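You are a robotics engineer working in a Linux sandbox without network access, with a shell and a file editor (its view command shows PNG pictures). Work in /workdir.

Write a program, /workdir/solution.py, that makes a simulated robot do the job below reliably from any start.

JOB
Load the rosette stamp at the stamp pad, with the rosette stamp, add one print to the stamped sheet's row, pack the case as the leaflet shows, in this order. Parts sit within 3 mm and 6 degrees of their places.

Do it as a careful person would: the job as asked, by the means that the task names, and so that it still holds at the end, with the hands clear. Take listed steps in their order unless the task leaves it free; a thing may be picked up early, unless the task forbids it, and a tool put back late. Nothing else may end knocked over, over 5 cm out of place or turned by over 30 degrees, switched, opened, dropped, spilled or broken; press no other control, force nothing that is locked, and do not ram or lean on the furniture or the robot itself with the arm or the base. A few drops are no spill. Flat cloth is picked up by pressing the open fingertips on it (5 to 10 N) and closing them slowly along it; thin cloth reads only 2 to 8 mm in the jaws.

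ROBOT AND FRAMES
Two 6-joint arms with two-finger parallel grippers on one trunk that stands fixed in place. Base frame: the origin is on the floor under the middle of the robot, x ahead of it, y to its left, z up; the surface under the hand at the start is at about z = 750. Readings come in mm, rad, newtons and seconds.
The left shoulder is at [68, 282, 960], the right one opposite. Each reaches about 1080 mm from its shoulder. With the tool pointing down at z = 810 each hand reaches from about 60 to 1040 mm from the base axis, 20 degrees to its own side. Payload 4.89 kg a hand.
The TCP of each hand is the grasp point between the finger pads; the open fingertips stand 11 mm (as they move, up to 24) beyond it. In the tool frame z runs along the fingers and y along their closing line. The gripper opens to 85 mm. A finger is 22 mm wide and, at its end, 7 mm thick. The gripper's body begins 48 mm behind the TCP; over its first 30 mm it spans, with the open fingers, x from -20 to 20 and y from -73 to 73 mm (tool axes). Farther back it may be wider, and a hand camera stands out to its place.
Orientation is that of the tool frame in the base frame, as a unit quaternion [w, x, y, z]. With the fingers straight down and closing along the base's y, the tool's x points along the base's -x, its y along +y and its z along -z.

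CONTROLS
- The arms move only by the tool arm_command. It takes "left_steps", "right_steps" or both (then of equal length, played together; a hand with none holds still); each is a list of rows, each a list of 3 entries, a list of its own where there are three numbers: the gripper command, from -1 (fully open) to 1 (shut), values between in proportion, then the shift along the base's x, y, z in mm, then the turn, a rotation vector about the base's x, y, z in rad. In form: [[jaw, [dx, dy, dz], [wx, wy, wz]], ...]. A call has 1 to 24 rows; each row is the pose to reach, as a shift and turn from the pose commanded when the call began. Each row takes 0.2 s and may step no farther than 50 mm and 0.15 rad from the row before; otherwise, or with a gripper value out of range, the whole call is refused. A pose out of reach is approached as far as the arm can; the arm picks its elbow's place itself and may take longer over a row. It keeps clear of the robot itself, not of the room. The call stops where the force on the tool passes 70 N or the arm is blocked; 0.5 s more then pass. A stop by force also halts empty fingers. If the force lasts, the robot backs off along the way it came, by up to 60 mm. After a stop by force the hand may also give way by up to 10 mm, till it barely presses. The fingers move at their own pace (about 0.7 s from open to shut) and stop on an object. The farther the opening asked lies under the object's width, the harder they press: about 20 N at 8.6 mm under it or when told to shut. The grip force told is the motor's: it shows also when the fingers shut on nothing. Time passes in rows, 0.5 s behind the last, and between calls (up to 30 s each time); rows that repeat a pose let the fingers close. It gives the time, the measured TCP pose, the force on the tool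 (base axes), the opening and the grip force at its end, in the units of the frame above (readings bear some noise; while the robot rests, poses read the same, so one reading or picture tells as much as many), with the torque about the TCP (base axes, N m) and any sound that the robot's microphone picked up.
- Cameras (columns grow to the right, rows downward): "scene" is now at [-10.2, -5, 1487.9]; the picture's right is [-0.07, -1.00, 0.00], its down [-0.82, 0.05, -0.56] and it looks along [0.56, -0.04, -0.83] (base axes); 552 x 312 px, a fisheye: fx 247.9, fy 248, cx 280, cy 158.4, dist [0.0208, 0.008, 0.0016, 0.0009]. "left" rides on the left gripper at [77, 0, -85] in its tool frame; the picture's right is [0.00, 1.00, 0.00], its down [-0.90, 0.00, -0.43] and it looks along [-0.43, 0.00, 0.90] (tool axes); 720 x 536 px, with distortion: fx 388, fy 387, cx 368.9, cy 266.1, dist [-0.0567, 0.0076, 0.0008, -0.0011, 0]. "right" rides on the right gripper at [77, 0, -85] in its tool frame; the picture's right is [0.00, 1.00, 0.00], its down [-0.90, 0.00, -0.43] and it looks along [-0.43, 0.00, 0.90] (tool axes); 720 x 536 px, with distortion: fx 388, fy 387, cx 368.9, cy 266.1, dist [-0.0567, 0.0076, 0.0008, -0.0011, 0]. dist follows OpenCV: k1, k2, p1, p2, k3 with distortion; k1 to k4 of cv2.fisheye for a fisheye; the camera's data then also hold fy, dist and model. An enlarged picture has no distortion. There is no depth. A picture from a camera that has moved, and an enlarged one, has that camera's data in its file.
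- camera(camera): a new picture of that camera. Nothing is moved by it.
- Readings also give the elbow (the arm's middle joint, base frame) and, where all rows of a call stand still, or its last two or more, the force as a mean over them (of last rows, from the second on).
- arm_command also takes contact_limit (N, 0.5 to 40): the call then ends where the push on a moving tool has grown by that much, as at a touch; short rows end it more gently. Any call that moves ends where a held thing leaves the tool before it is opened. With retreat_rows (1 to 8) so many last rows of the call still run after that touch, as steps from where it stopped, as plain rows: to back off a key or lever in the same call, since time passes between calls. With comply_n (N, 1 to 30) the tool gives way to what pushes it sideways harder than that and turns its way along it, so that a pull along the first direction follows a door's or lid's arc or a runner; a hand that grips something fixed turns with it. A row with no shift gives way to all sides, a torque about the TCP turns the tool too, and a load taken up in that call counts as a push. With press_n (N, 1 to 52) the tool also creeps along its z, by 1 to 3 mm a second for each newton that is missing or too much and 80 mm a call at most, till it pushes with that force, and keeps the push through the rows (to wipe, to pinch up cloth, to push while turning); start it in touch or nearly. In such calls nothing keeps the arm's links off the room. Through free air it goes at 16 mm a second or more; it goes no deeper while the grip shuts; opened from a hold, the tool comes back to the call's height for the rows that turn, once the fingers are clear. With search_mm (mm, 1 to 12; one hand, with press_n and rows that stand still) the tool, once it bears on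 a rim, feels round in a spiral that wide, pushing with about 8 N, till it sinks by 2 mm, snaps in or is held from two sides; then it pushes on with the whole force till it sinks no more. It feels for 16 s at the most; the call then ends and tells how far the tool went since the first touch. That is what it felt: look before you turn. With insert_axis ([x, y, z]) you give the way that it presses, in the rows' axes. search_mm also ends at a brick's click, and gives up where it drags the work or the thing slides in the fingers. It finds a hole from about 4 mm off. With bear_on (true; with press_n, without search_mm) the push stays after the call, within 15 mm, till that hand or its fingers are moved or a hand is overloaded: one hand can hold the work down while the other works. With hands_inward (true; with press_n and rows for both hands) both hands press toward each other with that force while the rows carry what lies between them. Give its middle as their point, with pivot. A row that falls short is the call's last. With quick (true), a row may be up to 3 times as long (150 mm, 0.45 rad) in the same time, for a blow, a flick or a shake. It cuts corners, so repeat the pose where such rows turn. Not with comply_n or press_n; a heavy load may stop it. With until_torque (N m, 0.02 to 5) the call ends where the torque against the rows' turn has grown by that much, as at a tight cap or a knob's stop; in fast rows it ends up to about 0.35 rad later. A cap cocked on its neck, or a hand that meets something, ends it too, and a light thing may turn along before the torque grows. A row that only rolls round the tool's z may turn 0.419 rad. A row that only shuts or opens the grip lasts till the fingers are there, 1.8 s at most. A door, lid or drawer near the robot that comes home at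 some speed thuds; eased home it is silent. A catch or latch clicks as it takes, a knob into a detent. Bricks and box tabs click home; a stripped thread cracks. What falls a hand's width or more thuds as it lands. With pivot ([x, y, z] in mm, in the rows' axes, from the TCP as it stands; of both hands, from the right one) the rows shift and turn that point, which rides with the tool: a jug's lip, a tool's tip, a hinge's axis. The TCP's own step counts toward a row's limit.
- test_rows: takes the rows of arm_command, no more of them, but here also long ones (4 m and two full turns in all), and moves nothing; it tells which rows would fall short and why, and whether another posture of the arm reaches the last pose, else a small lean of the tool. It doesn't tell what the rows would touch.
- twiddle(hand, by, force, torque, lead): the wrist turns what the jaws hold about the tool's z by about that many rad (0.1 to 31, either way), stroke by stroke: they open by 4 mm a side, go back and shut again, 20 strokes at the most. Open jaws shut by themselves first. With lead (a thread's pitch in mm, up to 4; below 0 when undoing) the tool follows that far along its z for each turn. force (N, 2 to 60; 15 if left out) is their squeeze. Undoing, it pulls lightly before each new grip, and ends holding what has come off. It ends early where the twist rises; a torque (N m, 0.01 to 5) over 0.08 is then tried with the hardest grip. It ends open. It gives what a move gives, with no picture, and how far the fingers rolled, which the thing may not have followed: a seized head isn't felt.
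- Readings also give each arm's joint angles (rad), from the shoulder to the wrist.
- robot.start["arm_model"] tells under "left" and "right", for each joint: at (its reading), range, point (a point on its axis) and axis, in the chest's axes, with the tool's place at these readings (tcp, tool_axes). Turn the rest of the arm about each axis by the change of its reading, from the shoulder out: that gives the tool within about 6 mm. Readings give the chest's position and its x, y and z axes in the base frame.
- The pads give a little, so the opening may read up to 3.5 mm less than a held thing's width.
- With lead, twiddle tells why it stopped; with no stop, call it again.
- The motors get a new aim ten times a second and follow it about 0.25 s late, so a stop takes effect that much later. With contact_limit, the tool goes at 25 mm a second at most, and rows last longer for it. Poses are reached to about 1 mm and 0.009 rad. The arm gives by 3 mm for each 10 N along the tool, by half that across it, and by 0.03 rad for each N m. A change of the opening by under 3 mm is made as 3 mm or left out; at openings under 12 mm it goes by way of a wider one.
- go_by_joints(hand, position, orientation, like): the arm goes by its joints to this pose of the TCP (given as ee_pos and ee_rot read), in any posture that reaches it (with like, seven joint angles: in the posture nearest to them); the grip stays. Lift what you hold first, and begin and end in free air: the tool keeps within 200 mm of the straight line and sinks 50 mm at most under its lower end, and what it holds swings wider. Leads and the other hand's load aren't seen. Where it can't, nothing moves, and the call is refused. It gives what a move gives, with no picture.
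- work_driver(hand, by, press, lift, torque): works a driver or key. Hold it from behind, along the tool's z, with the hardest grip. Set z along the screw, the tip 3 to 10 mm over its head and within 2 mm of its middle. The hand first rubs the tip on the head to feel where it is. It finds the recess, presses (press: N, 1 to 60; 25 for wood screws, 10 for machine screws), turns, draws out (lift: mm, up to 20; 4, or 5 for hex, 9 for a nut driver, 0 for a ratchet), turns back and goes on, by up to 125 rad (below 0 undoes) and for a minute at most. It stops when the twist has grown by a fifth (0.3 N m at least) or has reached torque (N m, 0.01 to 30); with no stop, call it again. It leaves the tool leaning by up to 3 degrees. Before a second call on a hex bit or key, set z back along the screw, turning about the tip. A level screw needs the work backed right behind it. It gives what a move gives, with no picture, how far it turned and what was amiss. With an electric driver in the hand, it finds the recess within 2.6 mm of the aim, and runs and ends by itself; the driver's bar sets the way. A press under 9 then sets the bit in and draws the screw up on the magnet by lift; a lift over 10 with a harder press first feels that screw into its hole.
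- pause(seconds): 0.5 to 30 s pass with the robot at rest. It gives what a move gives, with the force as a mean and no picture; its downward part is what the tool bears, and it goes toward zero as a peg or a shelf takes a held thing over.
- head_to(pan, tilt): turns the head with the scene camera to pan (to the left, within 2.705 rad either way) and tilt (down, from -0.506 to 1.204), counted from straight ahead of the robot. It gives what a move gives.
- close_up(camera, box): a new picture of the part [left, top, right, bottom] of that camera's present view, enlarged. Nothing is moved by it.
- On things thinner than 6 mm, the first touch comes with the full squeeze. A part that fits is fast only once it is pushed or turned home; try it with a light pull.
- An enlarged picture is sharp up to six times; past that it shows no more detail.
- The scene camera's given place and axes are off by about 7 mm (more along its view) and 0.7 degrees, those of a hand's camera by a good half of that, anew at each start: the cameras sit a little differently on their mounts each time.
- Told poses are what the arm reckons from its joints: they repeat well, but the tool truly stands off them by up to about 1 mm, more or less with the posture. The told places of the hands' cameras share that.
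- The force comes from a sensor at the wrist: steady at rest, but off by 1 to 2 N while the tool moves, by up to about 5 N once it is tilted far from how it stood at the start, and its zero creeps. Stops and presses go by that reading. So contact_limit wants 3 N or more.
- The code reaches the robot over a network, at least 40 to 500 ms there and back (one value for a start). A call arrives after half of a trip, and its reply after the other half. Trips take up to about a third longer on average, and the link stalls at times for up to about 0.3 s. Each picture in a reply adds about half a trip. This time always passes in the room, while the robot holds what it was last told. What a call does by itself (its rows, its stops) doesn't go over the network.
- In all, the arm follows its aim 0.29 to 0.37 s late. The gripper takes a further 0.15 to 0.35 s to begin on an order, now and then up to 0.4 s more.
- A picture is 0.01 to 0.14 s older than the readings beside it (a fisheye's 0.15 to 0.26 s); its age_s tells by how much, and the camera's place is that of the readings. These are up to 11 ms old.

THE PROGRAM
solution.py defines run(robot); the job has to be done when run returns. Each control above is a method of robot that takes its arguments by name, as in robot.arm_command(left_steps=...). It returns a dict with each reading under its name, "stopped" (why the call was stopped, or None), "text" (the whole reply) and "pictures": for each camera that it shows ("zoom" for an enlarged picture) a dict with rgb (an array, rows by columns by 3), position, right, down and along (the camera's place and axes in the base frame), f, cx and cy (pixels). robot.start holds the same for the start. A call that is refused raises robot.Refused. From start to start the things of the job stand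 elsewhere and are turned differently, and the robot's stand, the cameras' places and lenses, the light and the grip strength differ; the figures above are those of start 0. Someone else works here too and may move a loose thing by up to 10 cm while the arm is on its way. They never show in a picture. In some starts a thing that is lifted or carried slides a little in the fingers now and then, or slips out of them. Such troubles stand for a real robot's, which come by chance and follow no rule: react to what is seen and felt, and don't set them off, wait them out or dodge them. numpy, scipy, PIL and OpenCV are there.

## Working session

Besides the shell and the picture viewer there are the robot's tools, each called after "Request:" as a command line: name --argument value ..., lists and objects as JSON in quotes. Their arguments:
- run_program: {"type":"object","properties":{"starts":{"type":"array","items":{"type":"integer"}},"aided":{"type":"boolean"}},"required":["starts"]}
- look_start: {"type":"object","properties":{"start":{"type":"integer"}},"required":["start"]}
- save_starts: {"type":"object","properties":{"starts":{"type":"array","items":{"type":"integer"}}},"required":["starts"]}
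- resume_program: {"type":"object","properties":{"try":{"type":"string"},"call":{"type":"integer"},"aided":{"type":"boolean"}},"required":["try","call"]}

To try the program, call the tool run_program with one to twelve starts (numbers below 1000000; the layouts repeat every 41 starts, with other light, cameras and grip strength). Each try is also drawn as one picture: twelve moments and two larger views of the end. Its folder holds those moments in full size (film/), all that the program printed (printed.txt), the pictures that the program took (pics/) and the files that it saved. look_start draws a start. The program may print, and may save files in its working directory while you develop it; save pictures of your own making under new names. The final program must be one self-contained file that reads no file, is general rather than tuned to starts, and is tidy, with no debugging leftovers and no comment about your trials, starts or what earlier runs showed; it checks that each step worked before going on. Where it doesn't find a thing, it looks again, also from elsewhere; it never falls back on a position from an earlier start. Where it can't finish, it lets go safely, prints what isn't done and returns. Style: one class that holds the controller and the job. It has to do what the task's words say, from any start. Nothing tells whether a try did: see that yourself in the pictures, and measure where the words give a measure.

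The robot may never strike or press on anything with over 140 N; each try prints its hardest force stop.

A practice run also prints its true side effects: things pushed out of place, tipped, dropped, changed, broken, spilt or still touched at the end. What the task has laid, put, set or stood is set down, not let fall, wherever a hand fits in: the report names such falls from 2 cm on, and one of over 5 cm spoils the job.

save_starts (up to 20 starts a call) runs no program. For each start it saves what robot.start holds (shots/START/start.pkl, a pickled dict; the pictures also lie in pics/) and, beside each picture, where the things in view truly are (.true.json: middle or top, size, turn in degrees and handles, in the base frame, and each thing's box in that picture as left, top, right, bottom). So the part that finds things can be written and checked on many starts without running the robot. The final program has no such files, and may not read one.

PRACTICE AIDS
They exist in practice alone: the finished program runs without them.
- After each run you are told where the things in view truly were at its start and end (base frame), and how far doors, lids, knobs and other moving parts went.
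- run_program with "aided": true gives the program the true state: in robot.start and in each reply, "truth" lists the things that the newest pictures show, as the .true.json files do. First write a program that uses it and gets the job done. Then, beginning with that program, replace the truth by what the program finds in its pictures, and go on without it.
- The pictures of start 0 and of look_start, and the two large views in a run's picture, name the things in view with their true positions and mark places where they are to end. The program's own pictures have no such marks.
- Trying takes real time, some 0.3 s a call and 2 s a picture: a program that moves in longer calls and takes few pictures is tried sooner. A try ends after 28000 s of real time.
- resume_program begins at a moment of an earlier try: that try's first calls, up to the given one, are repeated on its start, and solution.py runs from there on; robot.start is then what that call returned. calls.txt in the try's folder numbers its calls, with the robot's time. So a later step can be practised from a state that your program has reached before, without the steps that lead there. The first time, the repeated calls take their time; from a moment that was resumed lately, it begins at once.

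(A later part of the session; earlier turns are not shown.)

```bash
cd /workdir; cat src/a_geometry.py src/b_models.py src/c_pictures.py
```

```text
"""Ink the rosette stamp, add a print to the sheet's row and pack the stamp case.

Lengths are in mm and angles in rad. A pose is a 4 x 4 matrix. The frame of a thing lies under
its middle, with x along its length and z up. Things are found by their colours in the hand
cameras' pictures and then measured by fitting their shapes to the edges seen there.
"""
from contextlib import suppress
from functools import lru_cache
from itertools import chain, cycle, product
from types import SimpleNamespace as Record

import cv2
import numpy as np
from scipy.ndimage import gaussian_filter1d
from scipy.spatial import ConvexHull
from scipy.spatial.transform import Rotation


# ---------------------------------------------------------------- poses and shapes

def pose(x=0.0, y=0.0, z=0.0, yaw=0.0, pitch=0.0, roll=0.0):
    matrix = np.eye(4)
    matrix[:3, :3] = Rotation.from_euler("ZYX", [yaw, pitch, roll]).as_matrix()
    matrix[:3, 3] = x, y, z
    return matrix


def offset(vector):
    """The pose of a shift and a rotation vector, given as six numbers."""
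    matrix = pose(*vector[:3])
    matrix[:3, :3] = Rotation.from_rotvec(vector[3:]).as_matrix()
    return matrix


def inverse(matrix):
    return np.linalg.inv(matrix)


def transform(matrix, points):
    return np.asarray(points, float) @ matrix[:3, :3].T + matrix[:3, 3]


def raised(matrix, height):
    return pose(z=height) @ matrix


def heading(matrix):
    return np.arctan2(matrix[1, 0], matrix[0, 0])


def tilt(matrix):
    return np.arccos(np.clip(matrix[2, 2], -1, 1))


def wrap(angle, period=2 * np.pi):
    return (angle + period / 2) % period - period / 2


def apart(first, second):
    """The level distance of two poses."""
    return np.linalg.norm(first[:2, 3] - second[:2, 3])


def toppled(matrix):
    return tilt(matrix) > 1.1


def unspun(matrix):
    """The pose of a round thing that lies on its side, turned about its axis so that its y is level."""
    return pose(*matrix[:3, 3], np.arctan2(matrix[1, 2], matrix[0, 2]), tilt(matrix))


def levelled(matrix, z):
    return pose(*matrix[:2, 3], z, heading(matrix))


def turns(count):
    return np.arange(count) * 2 * np.pi / count


def tipped(matrix, pivot, axes):
    """A pose turned about a pivot's origin by each of some rotation vectors in the pivot's x and y."""
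    return [pivot @ offset([0, 0, 0, x, y, 0]) @ inverse(pivot) @ matrix for x, y in axes]


def polar(radii):
    """Points at even angles round the origin, the first on the y axis."""
    angle = turns(len(radii))
    return np.c_[-np.sin(angle), np.cos(angle)] * np.array(radii)[:, None]


def circle(radius, x=0.0, y=0.0, count=40):
    return polar([radius] * count) + [x, y]


def rectangle(length, width, x=0.0, y=0.0):
    return np.array([[-1, -1], [1, -1], [1, 1], [-1, 1]]) * [length / 2, width / 2] + [x, y]


def level(outline, z):
    return np.c_[outline, np.full(len(outline), float(z))]


def solid(*points):
    """A convex part: its corners, its triangles and its bounding planes."""
    hull = ConvexHull(np.vstack(points))
    return Record(corners=hull.points[hull.vertices], triangles=hull.points[hull.simplices],
                  planes=np.unique(hull.equations.round(3), axis=0))


def prism(outline, bottom, top):
    return solid(level(outline, bottom), level(outline, top))


def turned(*profile):
    """A convex part turned about z from (radius, height) pairs."""
    return solid(*(level(circle(radius), z) for radius, z in profile))


def pierces(part, eye, points, margin, end=1.0):
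    """Whether the sight lines from eye to the points (or on to `end` times as far) meet the part."""
    normals = part.planes[:, :3]
    room = margin - part.planes[:, 3] - normals @ eye
    rate = (points - eye) @ normals.T
    share = room / np.where(np.abs(rate) < 1e-9, 1e-9, rate)
    enter = np.where(rate < 0, share, 0).max(axis=1)
    leave = np.where(rate >= 0, share, end).min(axis=1)
    return enter < np.minimum(leave, end)


def surface(parts, spacing):
    """The corners of some parts, and points spread over their faces."""
    points = []
    for triangle in np.vstack([part.triangles for part in parts]):
        steps = int(np.linalg.norm(np.ptp(triangle, axis=0)) / spacing) + 1
        shares = [(a, b, steps - a - b) for a in range(steps + 1) for b in range(steps + 1 - a)]
        points.extend(np.array(shares) / steps @ triangle)
    kept = np.unique(np.round(np.array(points) / spacing), axis=0, return_index=True)[1]
    return np.vstack([np.array(points)[kept]] + [part.corners for part in parts])


def clearance(points, obstacles):
    """How far the points keep from the obstacles, given as (shape, pose); 20 if farther."""
    least = 20.0
    for model, where in obstacles:
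        local = transform(inverse(where), points)
        low, high = model.corners.min(axis=0) - least, model.corners.max(axis=0) + least
        near = local[np.all((low < local) & (local < high), axis=1)]
        for part in model.parts if len(near) else ():
            least = min(least, (near @ part.planes[:, :3].T + part.planes[:, 3]).max(axis=1).min())
    return least


def along(loop, spacing):
    """Points spread evenly round a closed line, and the line's direction at each."""
    sides = np.roll(loop, -1, axis=0) - loop
    lengths = np.linalg.norm(sides, axis=1)
    ends = np.cumsum(lengths)
    runs = np.arange(spacing / 2, ends[-1], spacing)
    side = np.searchsorted(ends, runs)
    directions = sides[side] / lengths[side, None]
    return loop[side] + directions * (runs - ends[side] + lengths[side])[:, None], directions


# ---------------------------------------------------------------- the robot

DESK = 750.0
SIDE = {"left": 1, "right": -1}
SHOULDER = np.array([60.0, 420.0, 960.0])
WRIST_BEHIND, WRIST_ASIDE, WRIST_LINK = 242.0, 133.0, 100.0
EASY_STRETCH, FULL_STRETCH, WRIST_ROLL, FULL_LEAN = 785.0, 810.0, 2.85, 0.8
CAMERA_PLACE, SIGHT = np.array([[77.0, 0.0, -85.0], [-0.26, 0.0, 0.966]])
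JAWS = 85.0
DOWNWARD = pose(pitch=np.pi)
TRAVEL_HEIGHT = DESK + 125
RESTS = {"left": (380.0, 450.0, 1050.0), "right": (330.0, -660.0, 1050.0)}
GIVE = 0.5


def hand_pose(x, y, z, yaw=0.0, lean=0.0):
    """Fingers down, the camera behind them as seen along yaw, the fingertips leaning ahead."""
    return pose(x, y, z, yaw, -lean) @ DOWNWARD


def fingertip(opening):
    """How far the fingertips stand beyond the TCP."""
    return np.sqrt(57.5 ** 2 - (opening / 2 - 5.5) ** 2) - 33


def gripper(opening):
    """The fingers, their linkage and the body, in the tool's frame."""
    tip, half = fingertip(opening), opening / 2
    parts = [prism(rectangle(44, 100), -85, -48)]
    for side in (-1, 1):
        parts.append(prism(rectangle(22, 7.5, y=side * (half + 3.75)), tip - 38, tip))
        parts.append(solid(level(rectangle(15, 9, y=side * (half + 8)), tip - 1),
                           level(rectangle(15, 20, y=side * (half + 12)), tip - 40)))
        parts.append(solid(level(rectangle(30, 26, y=side * (half + 13)), tip - 38),
                           level(rectangle(40, 30 + half / 2, y=side * (28 + 0.45 * half)), -60)))
    return parts


@lru_cache
def hand_points(opening):
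    """Points on the gripper and its camera, in the tool's frame."""
    body, *fingers = gripper(opening)
    return np.vstack([surface(fingers, 4), surface([body, prism(rectangle(70, 80, x=65), -115, -78)], 10)])


def posture(hand, tool):
    """The arm's bearing, its stretch from shoulder to wrist and the wrist's roll at a tool pose."""
    wrist = tool[:3, 3] - WRIST_BEHIND * tool[:3, 2] - SHOULDER * [1, SIDE[hand], 1]
    aside = np.arcsin(min(1.0, WRIST_ASIDE / np.linalg.norm(wrist[:2])))
    bearing = np.arctan2(wrist[1], wrist[0]) + SIDE[hand] * aside
    link = np.cross(tool[:3, 2], [-np.sin(bearing), np.cos(bearing), 0])
    link /= np.linalg.norm(link)
    span = wrist - WRIST_LINK * link
    stretch = np.hypot(span[:2] @ [np.cos(bearing), np.sin(bearing)], span[2])
    return bearing, stretch, np.arctan2(-link @ tool[:3, 1], -link @ tool[:3, 0])


# ---------------------------------------------------------------- the things

FLOOR, DECK, BAY, WELL = 5.6, 13.0, -68.0, 14.2
WELLS = {name: (5.6 + 33.0 * (k % 4), 20.0 if k < 4 else -20.0)
         for k, name in enumerate(["rosette", "star", "heart", "sun", "moon", "flower", "arrow"])}
STAMP_HEIGHT, LABEL, PRINT = 27.0, 4.7, 9.0
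FELT, HOOD_ROOF = 11.5, 34.3
TOP, LEANING, LYING = pose(z=STAMP_HEIGHT), pose(-4, 0, 7, pitch=0.5), pose(-11, 0, 15.5, pitch=1.94)
LEANS = (0, 0.25, -0.25, 0.5, -0.5)

DESK_COLOUR, WOOD, PURPLE, WHITE = (51, 40, 29), (140, 111, 72), (85, 68, 125), (172, 175, 168)
COLOURS = {"rosette": (124, 97, 136), "star": (124, 97, 136), "heart": (135, 81, 101), "sun": (135, 113, 46),
           "moon": (65, 98, 134), "flower": (135, 81, 42), "arrow": (130, 50, 51),
           "leaf": (90, 118, 53), "tick": (62, 110, 73), "drop": (64, 111, 122)}
BRIGHTER, DARKER, ANY = np.full(3, 0.58), np.full(3, -0.58), np.zeros(3)
BLUER, WARMER, GREYER = np.array([[-0.3, -0.35, 0.9], [0.8, 0.5, 0.0], [0.3, 0.5, 0.8]])


def mark(outline, z, step, window=None):
    """A printed edge: the colour step into it, and the window, at the deck's height, in which it shows."""
    return Record(loop=level(outline, z), step=step, window=window)


def shape(bodies, spacing, sketch=(), marks=(), parts=None, **handling):
    """A thing: the bodies that give its outline (convex parts, and the colour step into them), the spacing
    of its edge points, its sketch from above, its solid parts and, if it is handled, its grips and width."""
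    parts = parts or [part for body, _ in bodies for part in body]
    corners = np.vstack([part.corners for part in parts])
    return Record(bodies=bodies, spacing=spacing, sketch=sketch, marks=marks, parts=parts, corners=corners,
                  skin=surface(parts, 10) if handling else None, height=corners[:, 2].max(),
                  radius=np.linalg.norm(corners[:, :2], axis=1).max(), **handling)


def pinch(width, x, z, yaw, lean=0.0):
    """The tool's pose in a thing's frame with the fingertips at x and their lowest corner at z."""
    return hand_pose(x, 0, z + 11 * abs(np.sin(lean)), yaw, lean) @ pose(z=-fingertip(width))


def case_shape():
    parts = [prism(rectangle(256, 92), 0, FLOOR), prism(rectangle(144, 82, 51), FLOOR, DECK),
             prism(rectangle(8, 82, -119), FLOOR, DECK)]
    parts += [prism(rectangle(27, 8.5, x, y), FLOOR, DECK) for x, y in rectangle(67, 73.5, BAY)]
    bay = rectangle(84, 58, BAY)
    marks = [mark(bay, FLOOR + 0.2, BLUER, rectangle(92, 63, BAY))]
    sketch = [(rectangle(256, 92), WOOD), (bay, PURPLE)]
    for name, (x, y) in WELLS.items():
        sketch.append((circle(WELL, x, y), np.multiply(COLOURS[name], 0.7)))
        if name != "rosette":
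            marks += [mark(circle(radius, x, y), FLOOR + 0.2, step, circle(WELL - 1.5, x, y))
                      for radius, step in ((10.97, DARKER), (9.57, BRIGHTER))]
    outline = [parts[0], prism(rectangle(171, 82, 37.5), FLOOR, DECK), prism(rectangle(35, 82, -105.5), FLOOR, DECK)]
    return shape([(outline, WARMER)], 2.5, sketch, marks, parts)


def pad_shape():
    rims = [level(np.vstack([circle(radius, x, y, 16) for x, y in rectangle(80, 54)]), z)
            for radius, z in ((2.4, 0.4), (3, 1), (3, 12.3), (2.4, 12.9))]
    parts = [solid(*rims), prism(rectangle(83.4, 4.8, y=27.6), 10, 14.2)]
    felt = rectangle(81.25, 52.9, y=-1.3)
    grips = [pinch(60, x, 3.5, yaw, lean) for x, yaw, lean in product((0, -26, 26), turns(2), LEANS)]
    return shape([(parts, BLUER)], 1.5, [(rectangle(86, 60), PURPLE), (felt, (35, 32, 60))],
                 [mark(felt, 12.6, DARKER, rectangle(90, 60, y=-7))], width=60, grips=grips)


def lid_shape():
    """The lid has no back wall; it is gripped at an end, where its skirt stands out past the pad."""
    parts = [prism(rectangle(91.1, 57, y=-3.05), 11.5, 12.6), prism(rectangle(91.1, 1.5, y=-30.8), 8.8, 12.6)]
    skirt = np.array([[31.5, 0], [31.5, 12.6], [-31.5, 12.6], [-31.5, 8.8], [-23.2, 0]])
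    for x in (-44.8, 44.8):
        parts.append(solid(*(np.c_[np.full(len(skirt), x + half), skirt] for half in (-0.75, 0.75))))
    grips = [pose(yaw=end) @ pinch(63, 40.5 + 11 * np.cos(lean), 7, yaw, lean * np.cos(yaw))
             for end in turns(2) for yaw in turns(2) for lean in (0, 0.25, 0.45)]
    return shape([(parts, BRIGHTER)], 1.5, [(rectangle(91, 57, y=-3), WHITE)], width=63, grips=grips)


def hood_shape():
    shell = [prism(rectangle(252.5, 89.1), 8, HOOD_ROOF)]
    knob = [turned((7.9, HOOD_ROOF), (7.9, 43)), turned((7.9, 41.7), (11, 43.7), (11, 53.6), (8.8, 56))]
    sketch = [(rectangle(254, 90), (71, 68, 67)), (circle(11), WOOD)]
    grips = [pinch(22, 0, 38, np.pi / 2 + yaw, lean) for yaw in turns(2) for lean in (0, 0.2, -0.2)]
    parts = [prism(rectangle(254, 90), 0, HOOD_ROOF)] + knob
    return shape([(shell, GREYER), (knob, WARMER)], 2.0, sketch, parts=parts, width=22, grips=grips)


def emblem(name):
    """A stamp's emblem as layers of (outlines, inked), in units of its radius."""
    def discs(radius, ring, count):
        return [circle(radius, x, y) for x, y in polar([ring] * count)]

    if name == "rosette":
        wave = 0.935 + 0.045 * np.cos(14 * turns(168))
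        return [([polar(wave + 0.06)], 1), ([polar(wave - 0.06)], 0), (discs(0.063, 0.72, 16), 1),
                (discs(0.165, 0.325, 6) + [circle(0.08)], 0.6), (discs(0.135, 0.325, 6), 0)]
    t = turns(60)
    heart = 0.038 * np.c_[16 * np.sin(t) ** 3, 2.5 + np.cos(np.outer(t, [1, 2, 3, 4])) @ [13, -5, -2, -1]]
    ray = level(rectangle(0.09, 0.27, y=0.615), 0)
    arrow = np.array([[0, 0.68], [-0.5, 0], [-0.19, 0], [-0.19, -0.68], [0.19, -0.68], [0.19, 0], [0.5, 0]])
    figures = {"star": [([polar([0.75, 0.31] * 5)], 1)], "heart": [([heart], 1)], "arrow": [([arrow], 1)],
               "sun": [([circle(0.32)] + [transform(pose(yaw=yaw), ray)[:, :2] for yaw in turns(12)], 1)],
               "moon": [([circle(0.62)], 1), ([circle(0.52, 0.3, 0.15)], 0)], "flower": [(discs(0.23, 0.43, 5), 1)]}
    return [([circle(1)], 1), ([circle(0.872)], 0)] + figures[name]


def stamp_shape():
    parts = [turned((13, 3.3), (13.5, 3.8), (13.5, 8), (13.1, 8.4)), turned((6.8, 8), (6.7, 25.5), (5.7, STAMP_HEIGHT))]
    grips = [pinch(13.3, 0, 11, yaw, lean) for yaw, lean in product(turns(24), LEANS)]
    grips += [inverse(LYING) @ pinch(13.3, x, 1.6, yaw, -lean * np.cos(yaw))
              for yaw in turns(2) for x, lean in ((7.5, 0.37), (8.5, 0.25), (13, 0))]
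    return shape([(parts, ANY)], 1.0, width=13.3, grips=grips)


def label_shape(name):
    """The dark ring round a stamp's emblem, in the frame of the stamp's top."""
    marks = [mark(LABEL * outlines[0], 0, DARKER if inked else BRIGHTER) for outlines, inked in emblem(name)[:2]]
    return shape([], 0.4, marks=marks, parts=[turned((LABEL, -1), (LABEL, 0))])


def sheet_shape():
    return shape([([prism(rectangle(210, 297), 0, 0.1)], BRIGHTER)], 3.0, [(rectangle(210, 297), WHITE)])


def leaflet_shape():
    """A board that leans back on a stand; its frame lies under the middle of its foot."""
    face = [(x, y, z) for x in (-211, 211) for y, z in ((0, 0), (0.6, 0), (148, 274), (148.6, 274))]
    return shape([([solid(face)], BRIGHTER)], 4.0, parts=[solid(face, level(rectangle(422, 190, y=95), 0))])


SHAPES = {"case": case_shape(), "pad": pad_shape(), "lid": lid_shape(), "hood": hood_shape(),
          "sheet": sheet_shape(), "leaflet": leaflet_shape(), **dict.fromkeys(COLOURS, stamp_shape())}
LABELS = {name: label_shape(name) for name in WELLS}
PLAIN_RING = LABELS["star"]
STAMP_AND_DIE = shape([(SHAPES["star"].parts + [turned((PRINT, 0), (PRINT, 3.4))], ANY)], 1.0)
TABLE = shape([([prism(rectangle(3000, 3000), DESK - 30, DESK)], ANY)], 3.0)

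# The parts of the desk in which a search for each thing begins.
ZONES = {"case": (550, -240), "hood": (700, -240), "sheet": (750, 10), "lid": (800, 280), "pad": (800, 280),
         **{name: (730, 180) if name in ("rosette", "star") else (810, -240) for name in COLOURS}}

# The leaflet's order: each part's place in the case, and how often its look repeats in a turn.
LID_ON_PAD = pose(0, -1.4, 2)
PLACES = {"pad": pose(BAY, 0, FLOOR), "lid": pose(BAY, 0, FLOOR) @ LID_ON_PAD,
          **{name: pose(x, y, FLOOR) for name, (x, y) in WELLS.items()}, "hood": pose(z=FLOOR)}
COVERED = {"lid": ["pad"], "hood": ["lid", *WELLS]}
FOLDS = {**dict.fromkeys(PLACES, 1), "rosette": 2, "star": 5, "sun": 12, "flower": 5, "hood": 2}


# ---------------------------------------------------------------- pictures

def corrected(view, optics):
    """A view whose camera is shifted, turned and given another focal length by seven numbers."""
    camera, focal = view.told @ offset(optics[:6]), view.told_focal * (1 + optics[6])
    return Record(**{**vars(view), "camera": camera, "focal": focal})


def project(view, points):
    """The pixels at which points of the base frame show."""
    local = transform(inverse(view.camera), points)
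    x, y = (local[..., k] / np.maximum(local[..., 2], 5.0) for k in (0, 1))
    k1, k2, p1, p2, k3 = view.distortion
    r2 = x * x + y * y
    radial = 1 + r2 * (k1 + r2 * (k2 + r2 * k3))
    bent = np.stack([x * radial + 2 * p1 * x * y + p2 * (r2 + 2 * x * x),
                     y * radial + 2 * p2 * x * y + p1 * (r2 + 2 * y * y)], axis=-1)
    return bent * view.focal + view.centre


def sample(image, pixels):
    pixels = np.clip(pixels, -100, 10000).astype(np.float32)
    return cv2.remap(image, pixels[..., 0], pixels[..., 1], cv2.INTER_LINEAR)


def tones(rgb):
    """Log brightness and two log colour ratios, of which shadows change little but the first."""
    red, green, blue = np.moveaxis(np.log(np.asarray(rgb, np.float32) + 3), -1, 0)
    return np.stack([(red + green + blue) / 3, red - green, blue - green], axis=-1)


def white_balance(view):
    """The gains that make the grey gripper in a picture look grey."""
    grey = view.rgb[cv2.erode(1 - view.clear, np.ones((21, 21))) > 0].mean(axis=0)
    return grey.mean() / grey


def rectify(view, plane, half, grain):
    """The picture laid on a square of a plane's x and y, and where it shows that plane."""
    steps = np.arange(-round(half / grain), round(half / grain) + 1) * grain
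    x, y = np.meshgrid(steps, steps)
    pixels = project(view, transform(plane, np.dstack([x, y, 0 * x])))
    shrink = grain * view.focal[0] / np.linalg.norm(view.camera[:3, 3] - plane[:3, 3])
    image = cv2.GaussianBlur(view.rgb, (0, 0), max(0.3, 0.4 * shrink))
    return sample(image, pixels), sample(view.clear, pixels) > 0.99


def peaks(score, count, spacing):
    """The highest separate peaks of a square map, as (score, cells from its middle, index)."""
    score, middle, found = score.copy(), (len(score) - 1) / 2, []
    for _ in range(count):
        row, column = np.unravel_index(np.argmax(score), score.shape)
        found.append((score[row, column], np.array([column - middle, row - middle]), (row, column)))
        cv2.circle(score, (int(column), int(row)), int(spacing), -1.0, -1)
    return found


def match(image, pattern, mask, angles):
    """For each place of a square pattern in the image, its best correlation over the angles, and that angle."""
    middle = (len(pattern) - 1) // 2
    best, best_angle = -1.0, 0.0
    for angle in angles:
        turn = cv2.getRotationMatrix2D((middle, middle), -np.degrees(angle), 1.0)
        template, counted = (cv2.warpAffine(layer, turn, mask.shape, borderMode=cv2.BORDER_REPLICATE)
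                             for layer in (pattern, mask))
        score = cv2.matchTemplate(image, template, cv2.TM_CCOEFF_NORMED, mask=(counted > 0.5).astype(np.uint8))
        score[~(np.abs(score) <= 1)] = 0
        best, best_angle = np.maximum(best, score), np.where(score > best, angle, best_angle)
    return best, best_angle


def painted(layers, half, grain, ground):
    """A square picture of layers of (outlines, colour) on a plain ground."""
    middle = round(half / grain)
    side = 2 * middle + 1
    fine = np.full((4 * side, 4 * side, np.size(ground)), ground, np.float32)
    for outlines, colour in layers:
        for outline in outlines:
            corners = np.round(((outline / grain + middle) * 4 + 1.5) * 16).astype(np.int32)
            cv2.fillPoly(fine, [corners], np.ravel(colour).astype(float).tolist(), cv2.LINE_8, 4)
    return cv2.resize(fine, (side, side), interpolation=cv2.INTER_AREA)


def label_places(view, plane, radius):
    """Poses on a plane, within a radius of its origin, at which a label's ring shows, the nearest first."""
    grain = 0.2
    brightness = tones(rectify(view, plane, radius + 5.4, grain)[0])[..., 0]
    lines = cv2.morphologyEx(brightness, cv2.MORPH_BLACKHAT, cv2.getStructuringElement(cv2.MORPH_ELLIPSE, (7, 7)))
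    ring = painted([([circle(LABEL)], 1), ([circle(0.872 * LABEL)], 0)], 5.4, grain, 0)
    mask = painted([([circle(5.4)], 1), ([circle(3.3)], 0)], 5.4, grain, 0)
    score = match(cv2.GaussianBlur(lines, (0, 0), 1.2), cv2.GaussianBlur(ring, (0, 0), 1.2), mask, [0.0])[0]
    places = [cells * grain for value, cells, _ in peaks(score, 3, 8 / grain) if value > 0.4]
    return [plane @ pose(*place) for place in sorted(places, key=np.linalg.norm)]


def read_emblem(view, label, name):
    """How well a stamp's emblem matches the picture at a label, and the label's pose turned the least to suit it."""
    def details(image):
        return cv2.GaussianBlur(image, (0, 0), 1.2) - cv2.GaussianBlur(image, (0, 0), 4.0)

    grain, half = LABEL / 40, 180 // FOLDS[name]
    darkness = -tones(rectify(view, label, 1.3 * LABEL, grain)[0])[..., 0]
    pattern, disc = (painted(layers, 1.2, 1 / 40, 0) for layers in (emblem(name), [([circle(1)], 1)]))
    score, angle = match(details(darkness), details(pattern), disc, np.radians(np.arange(-half, half)))
    best, cells, index = peaks(score, 1, 1)[0]
    return best, label @ pose(*(cells * grain), 0, angle[index])


def likeness(image, colour):
    """For each pixel, from 0 to 1, how near its hue is to a colour's; deep shadows do not count."""
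    seen = tones(image)
    return np.exp(-np.sum((seen - tones(colour))[..., 1:] ** 2, axis=-1) / 0.06) * np.clip(seen[..., 0] - 2.7, 0, 1)


def sketch_places(view, model, middle, radius):
    """Poses near the middle at which the picture resembles a thing's sketch, the best first."""
    grain, balance = 3.0, np.float32([1, 2, 2])
    image, shown = rectify(view, pose(*middle[:2], DESK + 0.6 * model.height), radius + model.radius + 3 * grain, grain)
    if not shown.any():
        return []
    image = tones(image) * balance
    image[~shown] = np.median(image[shown], axis=0)
    layers = [([outline], colour) for outline, colour in model.sketch]
    pattern = tones(painted(layers, model.radius + 3 * grain, grain, DESK_COLOUR)) * balance
    mask = cv2.dilate(painted([([model.sketch[0][0]], 1)], model.radius + 3 * grain, grain, 0), np.ones((7, 7)))
    score, angle = match(image, pattern, mask, turns(72))
    return [pose(*(middle[:2] + cells * grain), DESK, angle[index])
            for value, cells, index in peaks(score, 2, 12) if value > 0.2]


def colour_places(view, colour, middle, radius, height=14):
    """Poses near the middle at which the picture has a stamp-sized patch of a colour, the best first."""
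    grain = 1.5
    image, shown = rectify(view, pose(*middle[:2], DESK + height), radius, grain)
    inner, outer = (painted([([circle(size)], 1)], 30, grain, 0) for size in (12, 28))
    outer -= painted([([circle(20)], 1)], 30, grain, 0)
    score = cv2.filter2D(likeness(image, colour) * shown, -1, inner / inner.sum() - 1.5 * outer / outer.sum())
    return [pose(*(middle[:2] + cells * grain), DESK) for value, cells, _ in peaks(score, 6, 14) if value > 0.15]


def model_edges(view, model, where, screens):
    """The points of a thing's outline and marks that should show, their directions and colour steps."""
    eye = transform(inverse(where), view.camera[:3, 3])
    groups = []
    for parts, step in model.bodies:
        for part in parts:
            pixels = project(view, transform(where, part.corners)).astype(np.float32)
            points, directions = along(part.corners[cv2.convexHull(pixels, False, True, False)[:, 0]], model.spacing)
            outward = np.cross(points - eye, directions)
            beside = points + 0.15 * outward / np.linalg.norm(outward, axis=1, keepdims=True)
            shown = ~np.any([pierces(other, eye, beside, 0.0, end=9.0) for other in parts], axis=0)
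            groups.append((points[shown], directions[shown], np.tile(step, (shown.sum(), 1))))
    for printed in model.marks:
        points, directions = along(printed.loop, 0.7 * model.spacing)
        shown = np.ones(len(points), bool)
        if printed.window is not None:
            at_deck = points + (eye - points) * (DECK - points[:, 2:]) / (eye[2] - points[:, 2:])
            window = printed.window.astype(np.float32)
            shown = np.array([cv2.pointPolygonTest(window, tuple(point[:2]), False) > 0 for point in at_deck])
        groups.append((points[shown], directions[shown], np.tile(printed.step, (shown.sum(), 1))))
    points, directions, steps = (np.vstack(column) for column in zip(*groups))
    shown = sample(view.clear, project(view, transform(where, points))[None])[0] > 0.99
    for screen, place in screens:
        local = inverse(place) @ where
        for part in screen.parts:
            shown &= ~pierces(part, transform(local, eye), transform(local, points), 0.3)
    return points[shown], directions[shown], steps[shown]


def seen_edges(view, model, where, screens, reach):
    """For each model edge point, the likeliest edge of the picture within reach of it."""
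    points, directions, steps = model_edges(view, model, where, screens)
    if len(points) < 12:
        return None
    pixels = project(view, transform(where, points))
    tangents = project(view, transform(where, points + 0.1 * directions)) - pixels
    tangents /= np.linalg.norm(tangents, axis=1, keepdims=True)
    inward = np.c_[tangents[:, 1], -tangents[:, 0]]
    scale = view.focal[0] / np.linalg.norm(view.camera[:3, 3] - where[:3, 3])
    span = max(reach * scale, 2.0)
    places = np.linspace(-1.5, 1.5, 49) * span
    blur = max(0.7, span / 8)
    image = cv2.GaussianBlur(view.rgb, (0, 0), 0.7 * blur)
    across = pixels[:, None] + places[:, None] * inward[:, None]
    profile = sum(sample(image, across + k * 2 * blur * tangents[:, None]) for k in (-1, 0, 1)) / 3
    cell = places[1] - places[0]
    slope = gaussian_filter1d(profile, 0.7 * blur / cell, axis=1, order=1) * blur / cell
    strength = np.where(steps.any(axis=1)[:, None], np.einsum("nsk,nk->ns", slope, steps),
                        np.linalg.norm(slope, axis=2))
    before, here, after = strength[:, :-2], strength[:, 1:-1], strength[:, 2:]
    merit = np.where((here >= before) & (here > after), here, 0) * np.exp(-(places[1:-1] / span) ** 2)
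    best = np.arange(len(points)), merit.argmax(axis=1)
    shift = 0.5 * (before - after)[best] / np.minimum((before - 2 * here + after)[best], -1e-6)
    found = pixels + (places[1:-1][best[1]] + cell * np.clip(shift, -1, 1))[:, None] * inward
    contrast = merit[best] / (profile.mean(axis=(1, 2)) + 15)
    return Record(view=view, points=points, directions=directions, found=found, inward=inward, scale=scale,
                  weight=np.clip(contrast / 0.03 - 0.3, 0, 1))


def misfit(edges, view, where):
    """How far, in mm, the edges seen lie from those of the thing at a pose."""
    return np.sum((project(view, transform(where, edges.points)) - edges.found) * edges.inward, axis=1) / edges.scale


def solve(errors, weight, start, spread, tolerance):
    """Robust least squares over parameters that are expected within their spread of zero."""
    values = np.array(start, float)
    free = np.flatnonzero(spread)
    for _ in range(5):
        error = errors(values)
        slopes = np.array([errors(values + 0.01 * spread * (np.arange(len(values)) == k)) - error
                           for k in free]).T / 0.01
        trust = weight / (1 + (error / tolerance) ** 2) ** 2 / (3 * tolerance) ** 2
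        normal = slopes.T @ (slopes * trust[:, None]) + np.eye(len(free))
        values[free] -= spread[free] * np.linalg.solve(normal, slopes.T @ (trust * error) + values[free] / spread[free])
    return values


def fit_shape(view, model, guess, spread, scopes, screens=(), frame=None):
    """Fit a shape to the edges within ever smaller scopes of it. It may shift and turn in the frame (else its
    own) by about the spread. Gives its pose and the share of its edges that the picture bears out,
    which counts as none if only those that run one way are."""
    frame = guess if frame is None else frame
    inner = inverse(frame) @ guess
    values, edges = np.zeros(6), None
    for scope in scopes:
        edges = seen_edges(view, model, frame @ offset(values) @ inner, screens, scope)
        if edges is None:
            return guess, 0.0
        values = solve(lambda v: misfit(edges, view, frame @ offset(v) @ inner), edges.weight,
                       values, spread, max(scope / 2, 0.7 / edges.scale))
    where = frame @ offset(values) @ inner
    borne_out = edges.weight * (np.abs(misfit(edges, view, where)) < max(0.4, 1.0 / edges.scale))
    expected, crosswise = (np.linalg.eigvalsh(edges.directions.T * share @ edges.directions)[1]
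                           for share in (1.0, borne_out))
    return where, np.mean(borne_out) if crosswise > min(4, 0.3 * expected - 1) else 0.0
```

```bash
cd /workdir; cat src/d_controller.py src/e_finding.py
```

```text
# ---------------------------------------------------------------- the controller and the job

# How far a fit expects a thing to be shifted along and turned about x, y and z.
STANDING = np.array([5, 5, 0.7, 0.002, 0.002, 0.1])
ASKEW = np.array([5, 5, 5, 0.1, 0.1, 0.1])
ROUGHLY = np.array([15, 15, 15, 0.01, 0.01, 0.3])
IN_JAWS = np.array([2, 1, 2, 0.01, 0.05, 0.02])
SHIFTED = np.array([5, 5, 10, 0, 0, 0])
TIPPED = np.array([0, 0, 0, 0.1, 0.1, 0])
GOOD_FIT = {**dict.fromkeys(SHAPES, 0.65), "pad": 0.55, "hood": 0.5}
BEST_FIT = {**dict.fromkeys(SHAPES, 0.91), "hood": 0.76}
OVERVIEW, WORK_WIDTH = 390, 960
PAPER_GAP = 1.2
TRIES = 10


class Setback(Exception):
    """A step has not worked, and may be tried again."""


class StampJob:
    """Controls both arms and their cameras, and does the job."""

    def __init__(self, robot):
        self.robot = robot
        self.state = dict(robot.start)
        self.jaws = dict.fromkeys(SIDE, JAWS)
        self.held = dict.fromkeys(SIDE)
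        self.optics = {hand: np.zeros(7) for hand in SIDE}
        self.gains = dict.fromkeys(SIDE, 1.0)
        self.lens = {hand: self.as_view(hand, robot.start["pictures"][hand]) for hand in SIDE}
        self.gains = {hand: white_balance(self.lens[hand]) for hand in SIDE}
        self.resting = dict.fromkeys(SIDE, False)
        self.at, self.first_at = {}, {}
        self.packed = set()
        self.misses = []
        self.print_place = None
        self.pressed = False
        self.steps_done = 0

    # ------------------------------------------------------------ moving

    def tool(self, hand):
        w, x, y, z = self.state[f"{hand}_ee_rot"]
        matrix = pose(*self.state[f"{hand}_ee_pos"])
        matrix[:3, :3] = Rotation.from_quat([x, y, z, w]).as_matrix()
        return matrix

    def free_hands(self):
        return [hand for hand in SIDE if not self.held[hand]]

    def opening(self, hand):
        return self.state[f"{hand}_opening"]

    def lift_force(self, hand):
        return self.state[f"{hand}_ft_force"][2]

    def play(self, hand, poses, **options):
        """Send poses as rows; false if the arm was stopped on the way or fell short."""
        origin = self.tool(hand)
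        jaw = 1 - 2 * self.jaws[hand] / JAWS
        for first in range(0, len(poses), 24):
            part = poses[first:first + 24]
            rows = [[jaw, (step[:3, 3] - origin[:3, 3]).tolist(),
                     Rotation.from_matrix(step[:3, :3] @ origin[:3, :3].T).as_rotvec().tolist()] for step in part]
            self.state.update(self.robot.arm_command(**{f"{hand}_steps": rows}, **options))
            self.check_holds()
            if self.state["stopped"] or np.linalg.norm((self.tool(hand) - part[-1])[:3, 3]) > 12:
                return False
            origin = part[-1]
        return True

    def check_holds(self):
        """Notice when a held thing has left the fingers."""
        for hand, load in self.held.items():
            if load and self.opening(hand) < load.model.width - 4:
                self.held[hand] = None
                self.at[load.name] = levelled(self.tool(hand) @ load.pose, DESK)
                raise Setback(f"the {load.name} slipped out of the fingers")

    def line(self, hand, start, end, stride):
        """Poses on a straight line, turning the way round that the wrist allows."""
        def numbers(tool):
            yaw, pitch, roll = Rotation.from_matrix((tool @ DOWNWARD)[:3, :3]).as_euler("ZYX")
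            bearing = posture(hand, tool)[0]
            return np.r_[tool[:3, 3], bearing + wrap(yaw - bearing), pitch, roll]

        first = numbers(start)
        change = numbers(end) - first
        count = int(max(np.linalg.norm(change[:3]) / stride, np.linalg.norm(change[3:]) / 0.11)) + 1
        return [pose(*(first + change * (k + 1) / count)) @ DOWNWARD for k in range(count)]

    def path(self, hand, waypoints, stride):
        poses = [self.tool(hand)]
        for waypoint in waypoints:
            poses += self.line(hand, poses[-1], waypoint, stride)
        return poses[1:]

    def move(self, hand, *waypoints, stride=40.0):
        """Move through free air."""
        self.play(hand, self.path(hand, waypoints, stride))
        if self.state["stopped"]:
            raise Setback(f"the {hand} arm was stopped: {self.state['stopped']}")

    def feel(self, hand, *waypoints, stride, limit):
        """Move until the tool touches something; true if it did not get to the end."""
        return not self.play(hand, self.path(hand, waypoints, stride), contact_limit=limit)

    def set_jaws(self, hand, opening):
        self.jaws[hand] = opening
        self.play(hand, [self.tool(hand)])

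    def travel(self, hand, target, height=TRAVEL_HEIGHT):
        """Go to a pose at no less than a height on the way, with the other hand out of the way."""
        self.rest("left" if hand == "right" else "right")
        self.resting[hand] = False
        self.cross(hand, target, height)

    def cross(self, hand, target, height):
        up, over = (raised(end, max(0.0, height - end[2, 3])) for end in (self.tool(hand), target))
        self.move(hand, up, up, over, over, target, stride=30.0 if self.held[hand] else 45.0)

    def rest(self, hand):
        if not self.resting[hand]:
            self.jaws[hand] = JAWS
            self.cross(hand, hand_pose(*RESTS[hand]), TRAVEL_HEIGHT)
            self.resting[hand] = True

    # ------------------------------------------------------------ looking

    def as_view(self, hand, picture):
        """A picture with its camera, and a mask of the part that the gripper leaves clear."""
        tool = self.tool(hand)
        told = pose(*transform(tool, CAMERA_PLACE))
        axes = np.array([picture[axis] for axis in ("right", "down", "along")]).T
        told[:3, :3] = Rotation.from_matrix(axes).as_matrix()
        view = corrected(Record(rgb=picture["rgb"].astype(np.float32) * self.gains[hand], tool=tool, told=told,
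                                told_focal=np.array([picture["f"], picture.get("fy", picture["f"])]),
                                centre=np.array([picture["cx"], picture["cy"]]),
                                distortion=picture.get("dist", np.zeros(5))), self.optics[hand])
        view.clear = np.zeros(view.rgb.shape[:2], np.float32)
        view.clear[4:-4, 4:-4] = 1
        for part in gripper(self.opening(hand)):
            hull = cv2.convexHull(np.clip(project(view, transform(tool, part.corners)), -9000, 9000).astype(np.int32))
            cv2.fillConvexPoly(view.clear, hull, 0)
            cv2.polylines(view.clear, [hull], True, 0, int(view.focal[0] / 55))
        return view

    def look(self, hand):
        self.state.update(self.robot.camera(camera=hand))
        return self.as_view(hand, self.state["pictures"][hand])

    def look_close(self, hand, point, radius):
        """An enlarged picture of what lies within a radius of a point."""
        lens = corrected(self.lens[hand], self.optics[hand])
        lens.camera = self.tool(hand) @ inverse(lens.tool) @ lens.camera
        size = np.array(lens.rgb.shape[1::-1])
        reach = radius * lens.focal[1] / np.linalg.norm(point - lens.camera[:3, 3])
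        half = size / size[1] * np.clip(reach, 44, size[1] / 2)
        middle = np.clip(project(lens, point), half, size - half)
        self.state.update(self.robot.close_up(camera=hand, box=[int(k) for k in np.r_[middle - half, middle + half]]))
        return self.as_view(hand, self.state["pictures"]["zoom"])

    def look_at(self, hand, name, where):
        """A picture of a thing, enlarged unless the thing is big."""
        model = SHAPES[name]
        if model.radius > 100:
            return self.look(hand)
        return self.look_close(hand, transform(where, [0, 0, model.height / 2]), max(model.radius + 8, 34))

    def face(self, hand, point, distance, turn=0.0, lean=-0.1):
        """Bring the camera over a point, tipped toward the shoulder as far as reach and room demand."""
        bearing = posture(hand, hand_pose(*point))[0]
        tool = hand_pose(0, 0, 0, bearing + turn, lean)
        tool[:3, 3] = -tool[:3, :3] @ (distance * SIGHT + CAMERA_PLACE)
        for tip in np.arange(0, 1.0, 0.05):
            target = pose(*point, bearing, -tip) @ pose(yaw=-bearing) @ tool
            room = clearance(transform(target, hand_points(JAWS)), self.obstacles(None))
            if posture(hand, target)[1] < EASY_STRETCH and room > 15:
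                break
        self.travel(hand, target)

    def others(self, name):
        """All things but one, standing or held, as (shape, pose)."""
        things = [(SHAPES[other], where) for other, where in self.at.items() if other != name]
        return things + [(load.model, self.tool(hand) @ load.pose)
                         for hand, load in self.held.items() if load and load.name != name]

    def fit(self, view, name, guess, spread, reach, frame=None):
        """Fit a thing's shape to a picture in which other things hide parts of it. The case counts as
        a little lower, so that what barely stands out of it is not taken as hidden."""
        screens = [(model, raised(where, -2.0 * (model is SHAPES["case"]))) for model, where in self.others(name)
                   if model is not SHAPES[name] or apart(where, guess) > 20]
        if name == "case" and self.packed and apart(self.at["case"], guess) > 4:
            screens += [(SHAPES[part], guess @ PLACES[part]) for part in self.packed]
        outline = STAMP_AND_DIE if name in COLOURS and toppled(guess) else SHAPES[name]
        return fit_shape(view, outline, guess, spread, np.geomspace(reach, 0.6, 5), screens, frame)

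    def best_fit(self, view, name, starts, spread, reaches, frame=None):
        """The best of the fits from several starts; a later one has to be clearly better."""
        best = starts[0], 0.0
        for start, reach in product(starts, reaches):
            where, quality = self.fit(view, name, start, spread, reach, frame)
            if quality > best[1] + 0.04:
                best = where, quality
            if best[1] > BEST_FIT[name]:
                break
        return best

    def support(self, view, name, where, quality):
        """How many points of a thing's outline bear a fit out."""
        return quality * len(model_edges(view, SHAPES[name], where, self.others(name))[0])

    def calibrate(self, hand):
        """Work out how a hand's camera sits on its mount, from views of the case from several sides."""
        self.glimpse(hand, "case")
        case, views = levelled(self.at["case"], DESK), []
        for turn, lean in ((-1.1, 0.0), (0.0, 0.45), (1.1, 0.0)):
            self.face(hand, case[:3, 3], 240, turn, lean)
            views.append(self.look(hand))

        def errors(values):
            return np.concatenate([misfit(seen, corrected(seen.view, values[:7]), case @ offset(values[7:]))
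                                   for seen in edges])

        values, spread = np.zeros(13), np.array([5, 5, 7, 0.01, 0.01, 0.01, 0.01, 10, 10, 0.3, 0, 0, 0.05])
        for scope in np.geomspace(10, 1.2, 7):
            edges = [seen_edges(corrected(view, values[:7]), SHAPES["case"], case @ offset(values[7:]),
                                self.others("case"), scope) for view in views]
            if None in edges:
                raise Setback("the case is out of sight")
            weight = np.concatenate([seen.weight for seen in edges])
            values = solve(errors, weight, values, spread, scope / 2)
        borne_out = weight * (np.abs(errors(values)) < 0.6)
        if min(map(np.mean, np.split(borne_out, np.cumsum([len(seen.weight) for seen in edges[:-1]])))) < 0.7:
            raise Setback("the views of the case do not agree")
        self.optics[hand], self.at["case"] = values[:7], case @ offset(values[7:])

    # ------------------------------------------------------------ finding things

    def note(self, name, where):
        """Record a thing's pose; what is packed goes along with the case."""
        for other in self.packed if name == "case" else ():
            self.at[other] = where @ inverse(self.at["case"]) @ self.at[other]
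        self.at[name] = unspun(where) if toppled(where) else where
        self.first_at.setdefault(name, where)

    def footings(self, name, where):
        """The heights at which a thing may stand at a place."""
        if name in PLACES and clearance(level(where[None, :2, 3], DESK + 2), [(SHAPES["case"], self.at["case"])]) < 0:
            return [DESK + PLACES[name][2, 3], DESK + DECK]
        return [DESK + 2, DESK] if name == "lid" else [DESK]

    def measure(self, view, name, guess):
        """A thing's pose near a guess, level on its footing unless the picture says otherwise, and its fit."""
        fits = [(*self.fit(view, name, levelled(guess, z), STANDING, 7), z) for z in self.footings(name, guess)]
        where, quality, _ = max(fits, key=lambda found: found[1] - 0.1 * abs(found[0][2, 3] - found[2]))
        if quality < 0.93 and name not in ("case", "sheet"):
            axes = [(0, 0), *polar([0.13] * 4), *polar([0.28] * 8), *polar([0.45] * 8)]
            starts = [raised(start, max(0.0, DESK - transform(start, SHAPES[name].corners)[:, 2].min()))
                      for start in tipped(where, where @ pose(z=12), axes)]
            askew, gain = self.best_fit(view, name, starts, ASKEW, [7])
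            if gain > quality + (0.2 if name == "hood" or tilt(askew) < 0.06 else 0.06):
                return askew, gain
        return where, quality

    def measure_stamp(self, view, name, guess, radius):
        """A stamp's pose, if it shows within a radius of a guess: its label tells its place, its outline its tilt."""
        def outline_fit(label):
            return self.fit(view, name, label @ inverse(TOP), TIPPED, 2.0, label)

        for label in label_places(view, guess @ TOP, radius):
            where, quality = None, 0.5
            for start in tipped(label, label, [(0, 0), *polar([0.2] * 6)]):
                fitted, share = outline_fit(fit_shape(view, PLAIN_RING, start, SHIFTED, (1.0, 0.7, 0.5))[0])
                if share > quality + 0.05:
                    where, quality = fitted, share
                if quality > 0.93:
                    break
            if where is not None:
                score, label = read_emblem(view, fit_shape(view, PLAIN_RING, where @ TOP, SHIFTED, (0.7, 0.5))[0], name)
                if score > 0.85:
                    exact = fit_shape(view, LABELS[name], label, SHIFTED + TIPPED, (0.4, 0.3, 0.2))[0]
                    return outline_fit(pose(*(exact - label)[:3, 3]) @ label)[0]
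        return None

    def standing_stamp(self, view, name, guess, radius):
        """Measure a stamp that is not held and record its pose; false if it does not show near the guess."""
        where = self.measure_stamp(view, name, guess, radius)
        if where is not None:
            top = where @ TOP
            self.note(name, where if tilt(where) > 0.1 else levelled(top, top[2, 3] - STAMP_HEIGHT))
        return where is not None

    def fallen_stamp(self, view, name, guess):
        """Measure a stamp that leans or lies on its side and record its pose; false if none shows near the guess."""
        fits = [self.fit(view, name, middle @ pose(z=z, yaw=turn) @ stance, ASKEW, 5, raised(middle, z + 12))
                for z in (0, DECK, HOOD_ROOF)
                for middle in colour_places(view, COLOURS[name], guess[:3, 3], 40, z + 14)[:1]
                for turn, stance in product(turns(16), (LEANING, LYING))]
        fits = [(where, quality) for where, quality in fits
                if quality > 0.6 and self.support(view, name, where, quality) > 45
                and -3 < clearance(transform(where, STAMP_AND_DIE.corners), self.obstacles(name)) < 9]
        for where, quality in sorted(fits, key=lambda found: -found[1])[:3]:
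            if toppled(where) and quality > 0.85:
                self.note(name, where)
                return True
            if not toppled(where) and self.standing_stamp(view, name, where, 6):
                return True
        return False

    def still_there(self, view, name):
        """Measure a thing anew near its known pose; false if it is no longer there."""
        known = self.at[name]
        if name in WELLS and not toppled(known):
            return self.standing_stamp(view, name, known, 4)
        flat = tilt(known) < 0.04
        if flat:
            known = levelled(known, min(self.footings(name, known), key=lambda z: abs(z - known[2, 3])))
        where, quality = self.best_fit(view, name, [known], STANDING if flat else ASKEW, (2.5, 4))
        if quality > GOOD_FIT[name] and apart(where, known) < 4:
            self.note(name, where)
            return True
        return False

    def confirm(self, hand, name):
        """Look at a thing from where the hand is; false if it is no longer where it was."""
        return self.still_there(self.look_at(hand, name, self.at[name]), name)

    def search(self, hand, name):
        """Yield guesses at a thing's pose, each with its picture: round where it was last seen, round its
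        part of the desk, and on all sides of that. No place is offered more than twice."""
        points = [self.at[name][:2, 3]] if name in self.at else []
        points += list(np.array([(0, 0), (0, 200), (-200, 0), (0, -200)]) + ZONES[name])
        offered = []
        if not self.held[hand]:
            self.jaws[hand] = JAWS
        for number, (x, y) in enumerate(points):
            point = np.array([x, y, DESK])
            self.face(hand, point, OVERVIEW, 0.6 * (number % 2))
            view = self.look(hand)
            for guess in self.guesses(view, name, point):
                if sum(apart(guess, other) < 25 for other in offered) < 2:
                    offered.append(guess)
                    yield view, guess

    def glimpse(self, hand, name):
        """Get a big thing's rough pose, for which the camera need not be calibrated."""
        for view, guess in self.search(hand, name):
            where, quality = self.fit(view, name, guess, ROUGHLY, 8)
            if quality > 0.6:
                return self.note(name, where)
        raise Setback(f"the {name} is nowhere to be seen")

    def find(self, hand, name):
        """Look for a thing, from elsewhere too, until its pose is known; gives the picture that shows it."""
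        examine = self.examine_stamp if name in COLOURS else self.examine
        known = [(None, self.at[name])] if name in self.at else []
        for (_, guess), turn in zip(chain(known, self.search(hand, name)), cycle((0.0, -0.5, 0.5))):
            view = examine(hand, name, guess, turn)
            if view:
                return view
        raise Setback(f"the {name} is nowhere to be seen")

    def guesses(self, view, name, point):
        """The likeliest poses of a thing in a wide picture of what lies round a point."""
        if name in COLOURS:
            places = colour_places(view, COLOURS[name], point, 260)
            places.sort(key=lambda where: clearance(raised(where, 6)[None, :3, 3], self.others(name)) < 6)
        elif name == "hood":
            knobs = colour_places(view, WOOD, point, 260, height=50)[:3]
            places = [where for knob in knobs for where in sketch_places(view, SHAPES[name], knob[:3, 3], 3)[:1]]
        else:
            places = sketch_places(view, SHAPES[name], point, 200)
        return [where for where in places if not self.off_limits(view, where)][:3]

    def off_limits(self, view, where):
        """Whether what shows at a place is on or behind the leaflet, or far aside among the desk's other tools."""
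        if "leaflet" not in self.at:
            return False
        eye, point = transform(inverse(self.at["leaflet"]), [view.camera[:3, 3], raised(where, 14)[:3, 3]])
        return (abs(where[1, 3] - self.at["sheet"][1, 3]) > WORK_WIDTH / 2 or point[1] > 130
                or pierces(SHAPES["leaflet"].parts[0], eye, point[None], 0.0)[0])

    def examine(self, hand, name, guess, turn):
        """Measure a box-like thing from close by; gives the picture if it is near the guess."""
        middle = np.r_[guess[:2, 3], DESK + 10]
        across = wrap(heading(guess) + np.pi / 2 - posture(hand, hand_pose(*middle))[0], np.pi)
        distance = OVERVIEW if name == "sheet" else 150 + 0.8 * SHAPES[name].radius
        self.face(hand, middle, distance, np.clip(across, -0.8, 0.8) + turn, -0.26 if name == "hood" else -0.1)
        view = self.look_at(hand, name, guess)
        starts = [guess]
        if name in ("pad", "lid"):
            starts.append(guess @ pose(y=-6 * (name == "lid"), yaw=np.pi))
            if name in self.at:
                starts = [max(starts, key=lambda start: np.cos(heading(start) - heading(self.at[name])))]
        where, quality = max((self.measure(view, name, start) for start in starts), key=lambda found: found[1])
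        if quality > GOOD_FIT[name]:
            self.note(name, where)
            return view
        return None

    def examine_stamp(self, hand, name, guess, turn):
        """Measure and read the stamp near a guess from close by; gives the picture if it is the one asked for."""
        self.face(hand, np.r_[guess[:2, 3], DESK + 4], 185, turn)
        view = self.look_at(hand, name, levelled(guess, DESK + 4))
        twins = sorted((other for other in WELLS if COLOURS[other] == COLOURS[name]), key=lambda other: other != name)
        for height, twin in product((4, 19, 34), twins):
            if self.standing_stamp(view, twin, levelled(guess, DESK + height), 20):
                return view if twin == name else None
        return view if self.fallen_stamp(view, name, guess) else None

    def note_stamps(self, hand, names):
        """Note roughly where some stamps stand, so that the fingers keep clear of them."""
        point = np.r_[ZONES[names[0]], DESK]
        self.face(hand, point, OVERVIEW)
        view = self.look(hand)
        for name in names:
            for where in self.guesses(view, name, point)[:1]:
                self.at[name] = where

    def bare_spots(self, hand, middle, radius):
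        """The places round a point that have bare desk within a radius, the nearest first."""
        self.face(hand, middle, 340)
        grain = 4.0
        image, shown = rectify(self.look(hand), pose(*middle), 240, grain)
        contrast = tones(image) - np.median(tones(image)[shown], axis=0)
        bare = shown & (contrast[..., 0] < 0.55) & (np.linalg.norm(contrast[..., 1:], axis=-1) < 0.3)
        bare = cv2.copyMakeBorder(cv2.medianBlur(bare.astype(np.uint8), 3)[1:-1, 1:-1], *[1] * 4, cv2.BORDER_CONSTANT)
        room = cv2.distanceTransform(bare, cv2.DIST_L2, 5) * grain
        shifts = np.argwhere(room > radius)[:, ::-1] * grain - 240
        return [middle[:2] + shift for shift in sorted(shifts, key=np.linalg.norm)]

    def free_spot(self, name, aside):
        """A free spot for a thing in front of the sheet, if possible so far to the left of the sheet's middle."""
        hand = self.holder(name) or self.nearer_hand(name)
        radius = max(SHAPES[name].radius, 35) + 25
        for left in (aside, 200, 30) if hand == "left" else (30, 130):
            for x, y in self.bare_spots(hand, transform(self.at["sheet"], [-left, -235, 0]), radius):
                if clearance(level(circle(radius - 20, x, y), DESK + 5), self.others(None)) >= 20:
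                    return pose(x, y, DESK)
        raise Setback("there is no free spot on the desk")

    def prints(self, hand, place):
        """The middles of the prints that show near a place on the sheet, in the sheet's frame."""
        centre, grain = self.at["sheet"] @ place, 0.5
        image, shown = rectify(self.look_close(hand, centre[:3, 3], 58), centre, 75, grain)
        outline = transform(inverse(place), level(rectangle(207, 294), 0))[:, :2]
        paper = shown & (painted([([outline], 1)], 75, grain, 0) > 0.99)
        if not paper.any():
            return []
        ink = tones(image)[..., 2]
        ink = np.where(paper, ink - np.median(ink[paper]), 0)
        pattern = painted([([circle(PRINT)], 1), ([circle(0.65 * PRINT)], 0.3)], PRINT + 3, grain, 0)
        score = match(ink, pattern, np.ones_like(pattern), [0.0])[0]
        depth = cv2.matchTemplate(ink, (pattern - pattern.mean()) / pattern.var() / pattern.size, cv2.TM_CCORR)
        score[depth < 0.02] = 0
        return [transform(place, [*(cells * grain), 0])[:2] for value, cells, _ in peaks(score, 8, 30) if value > 0.5]
```

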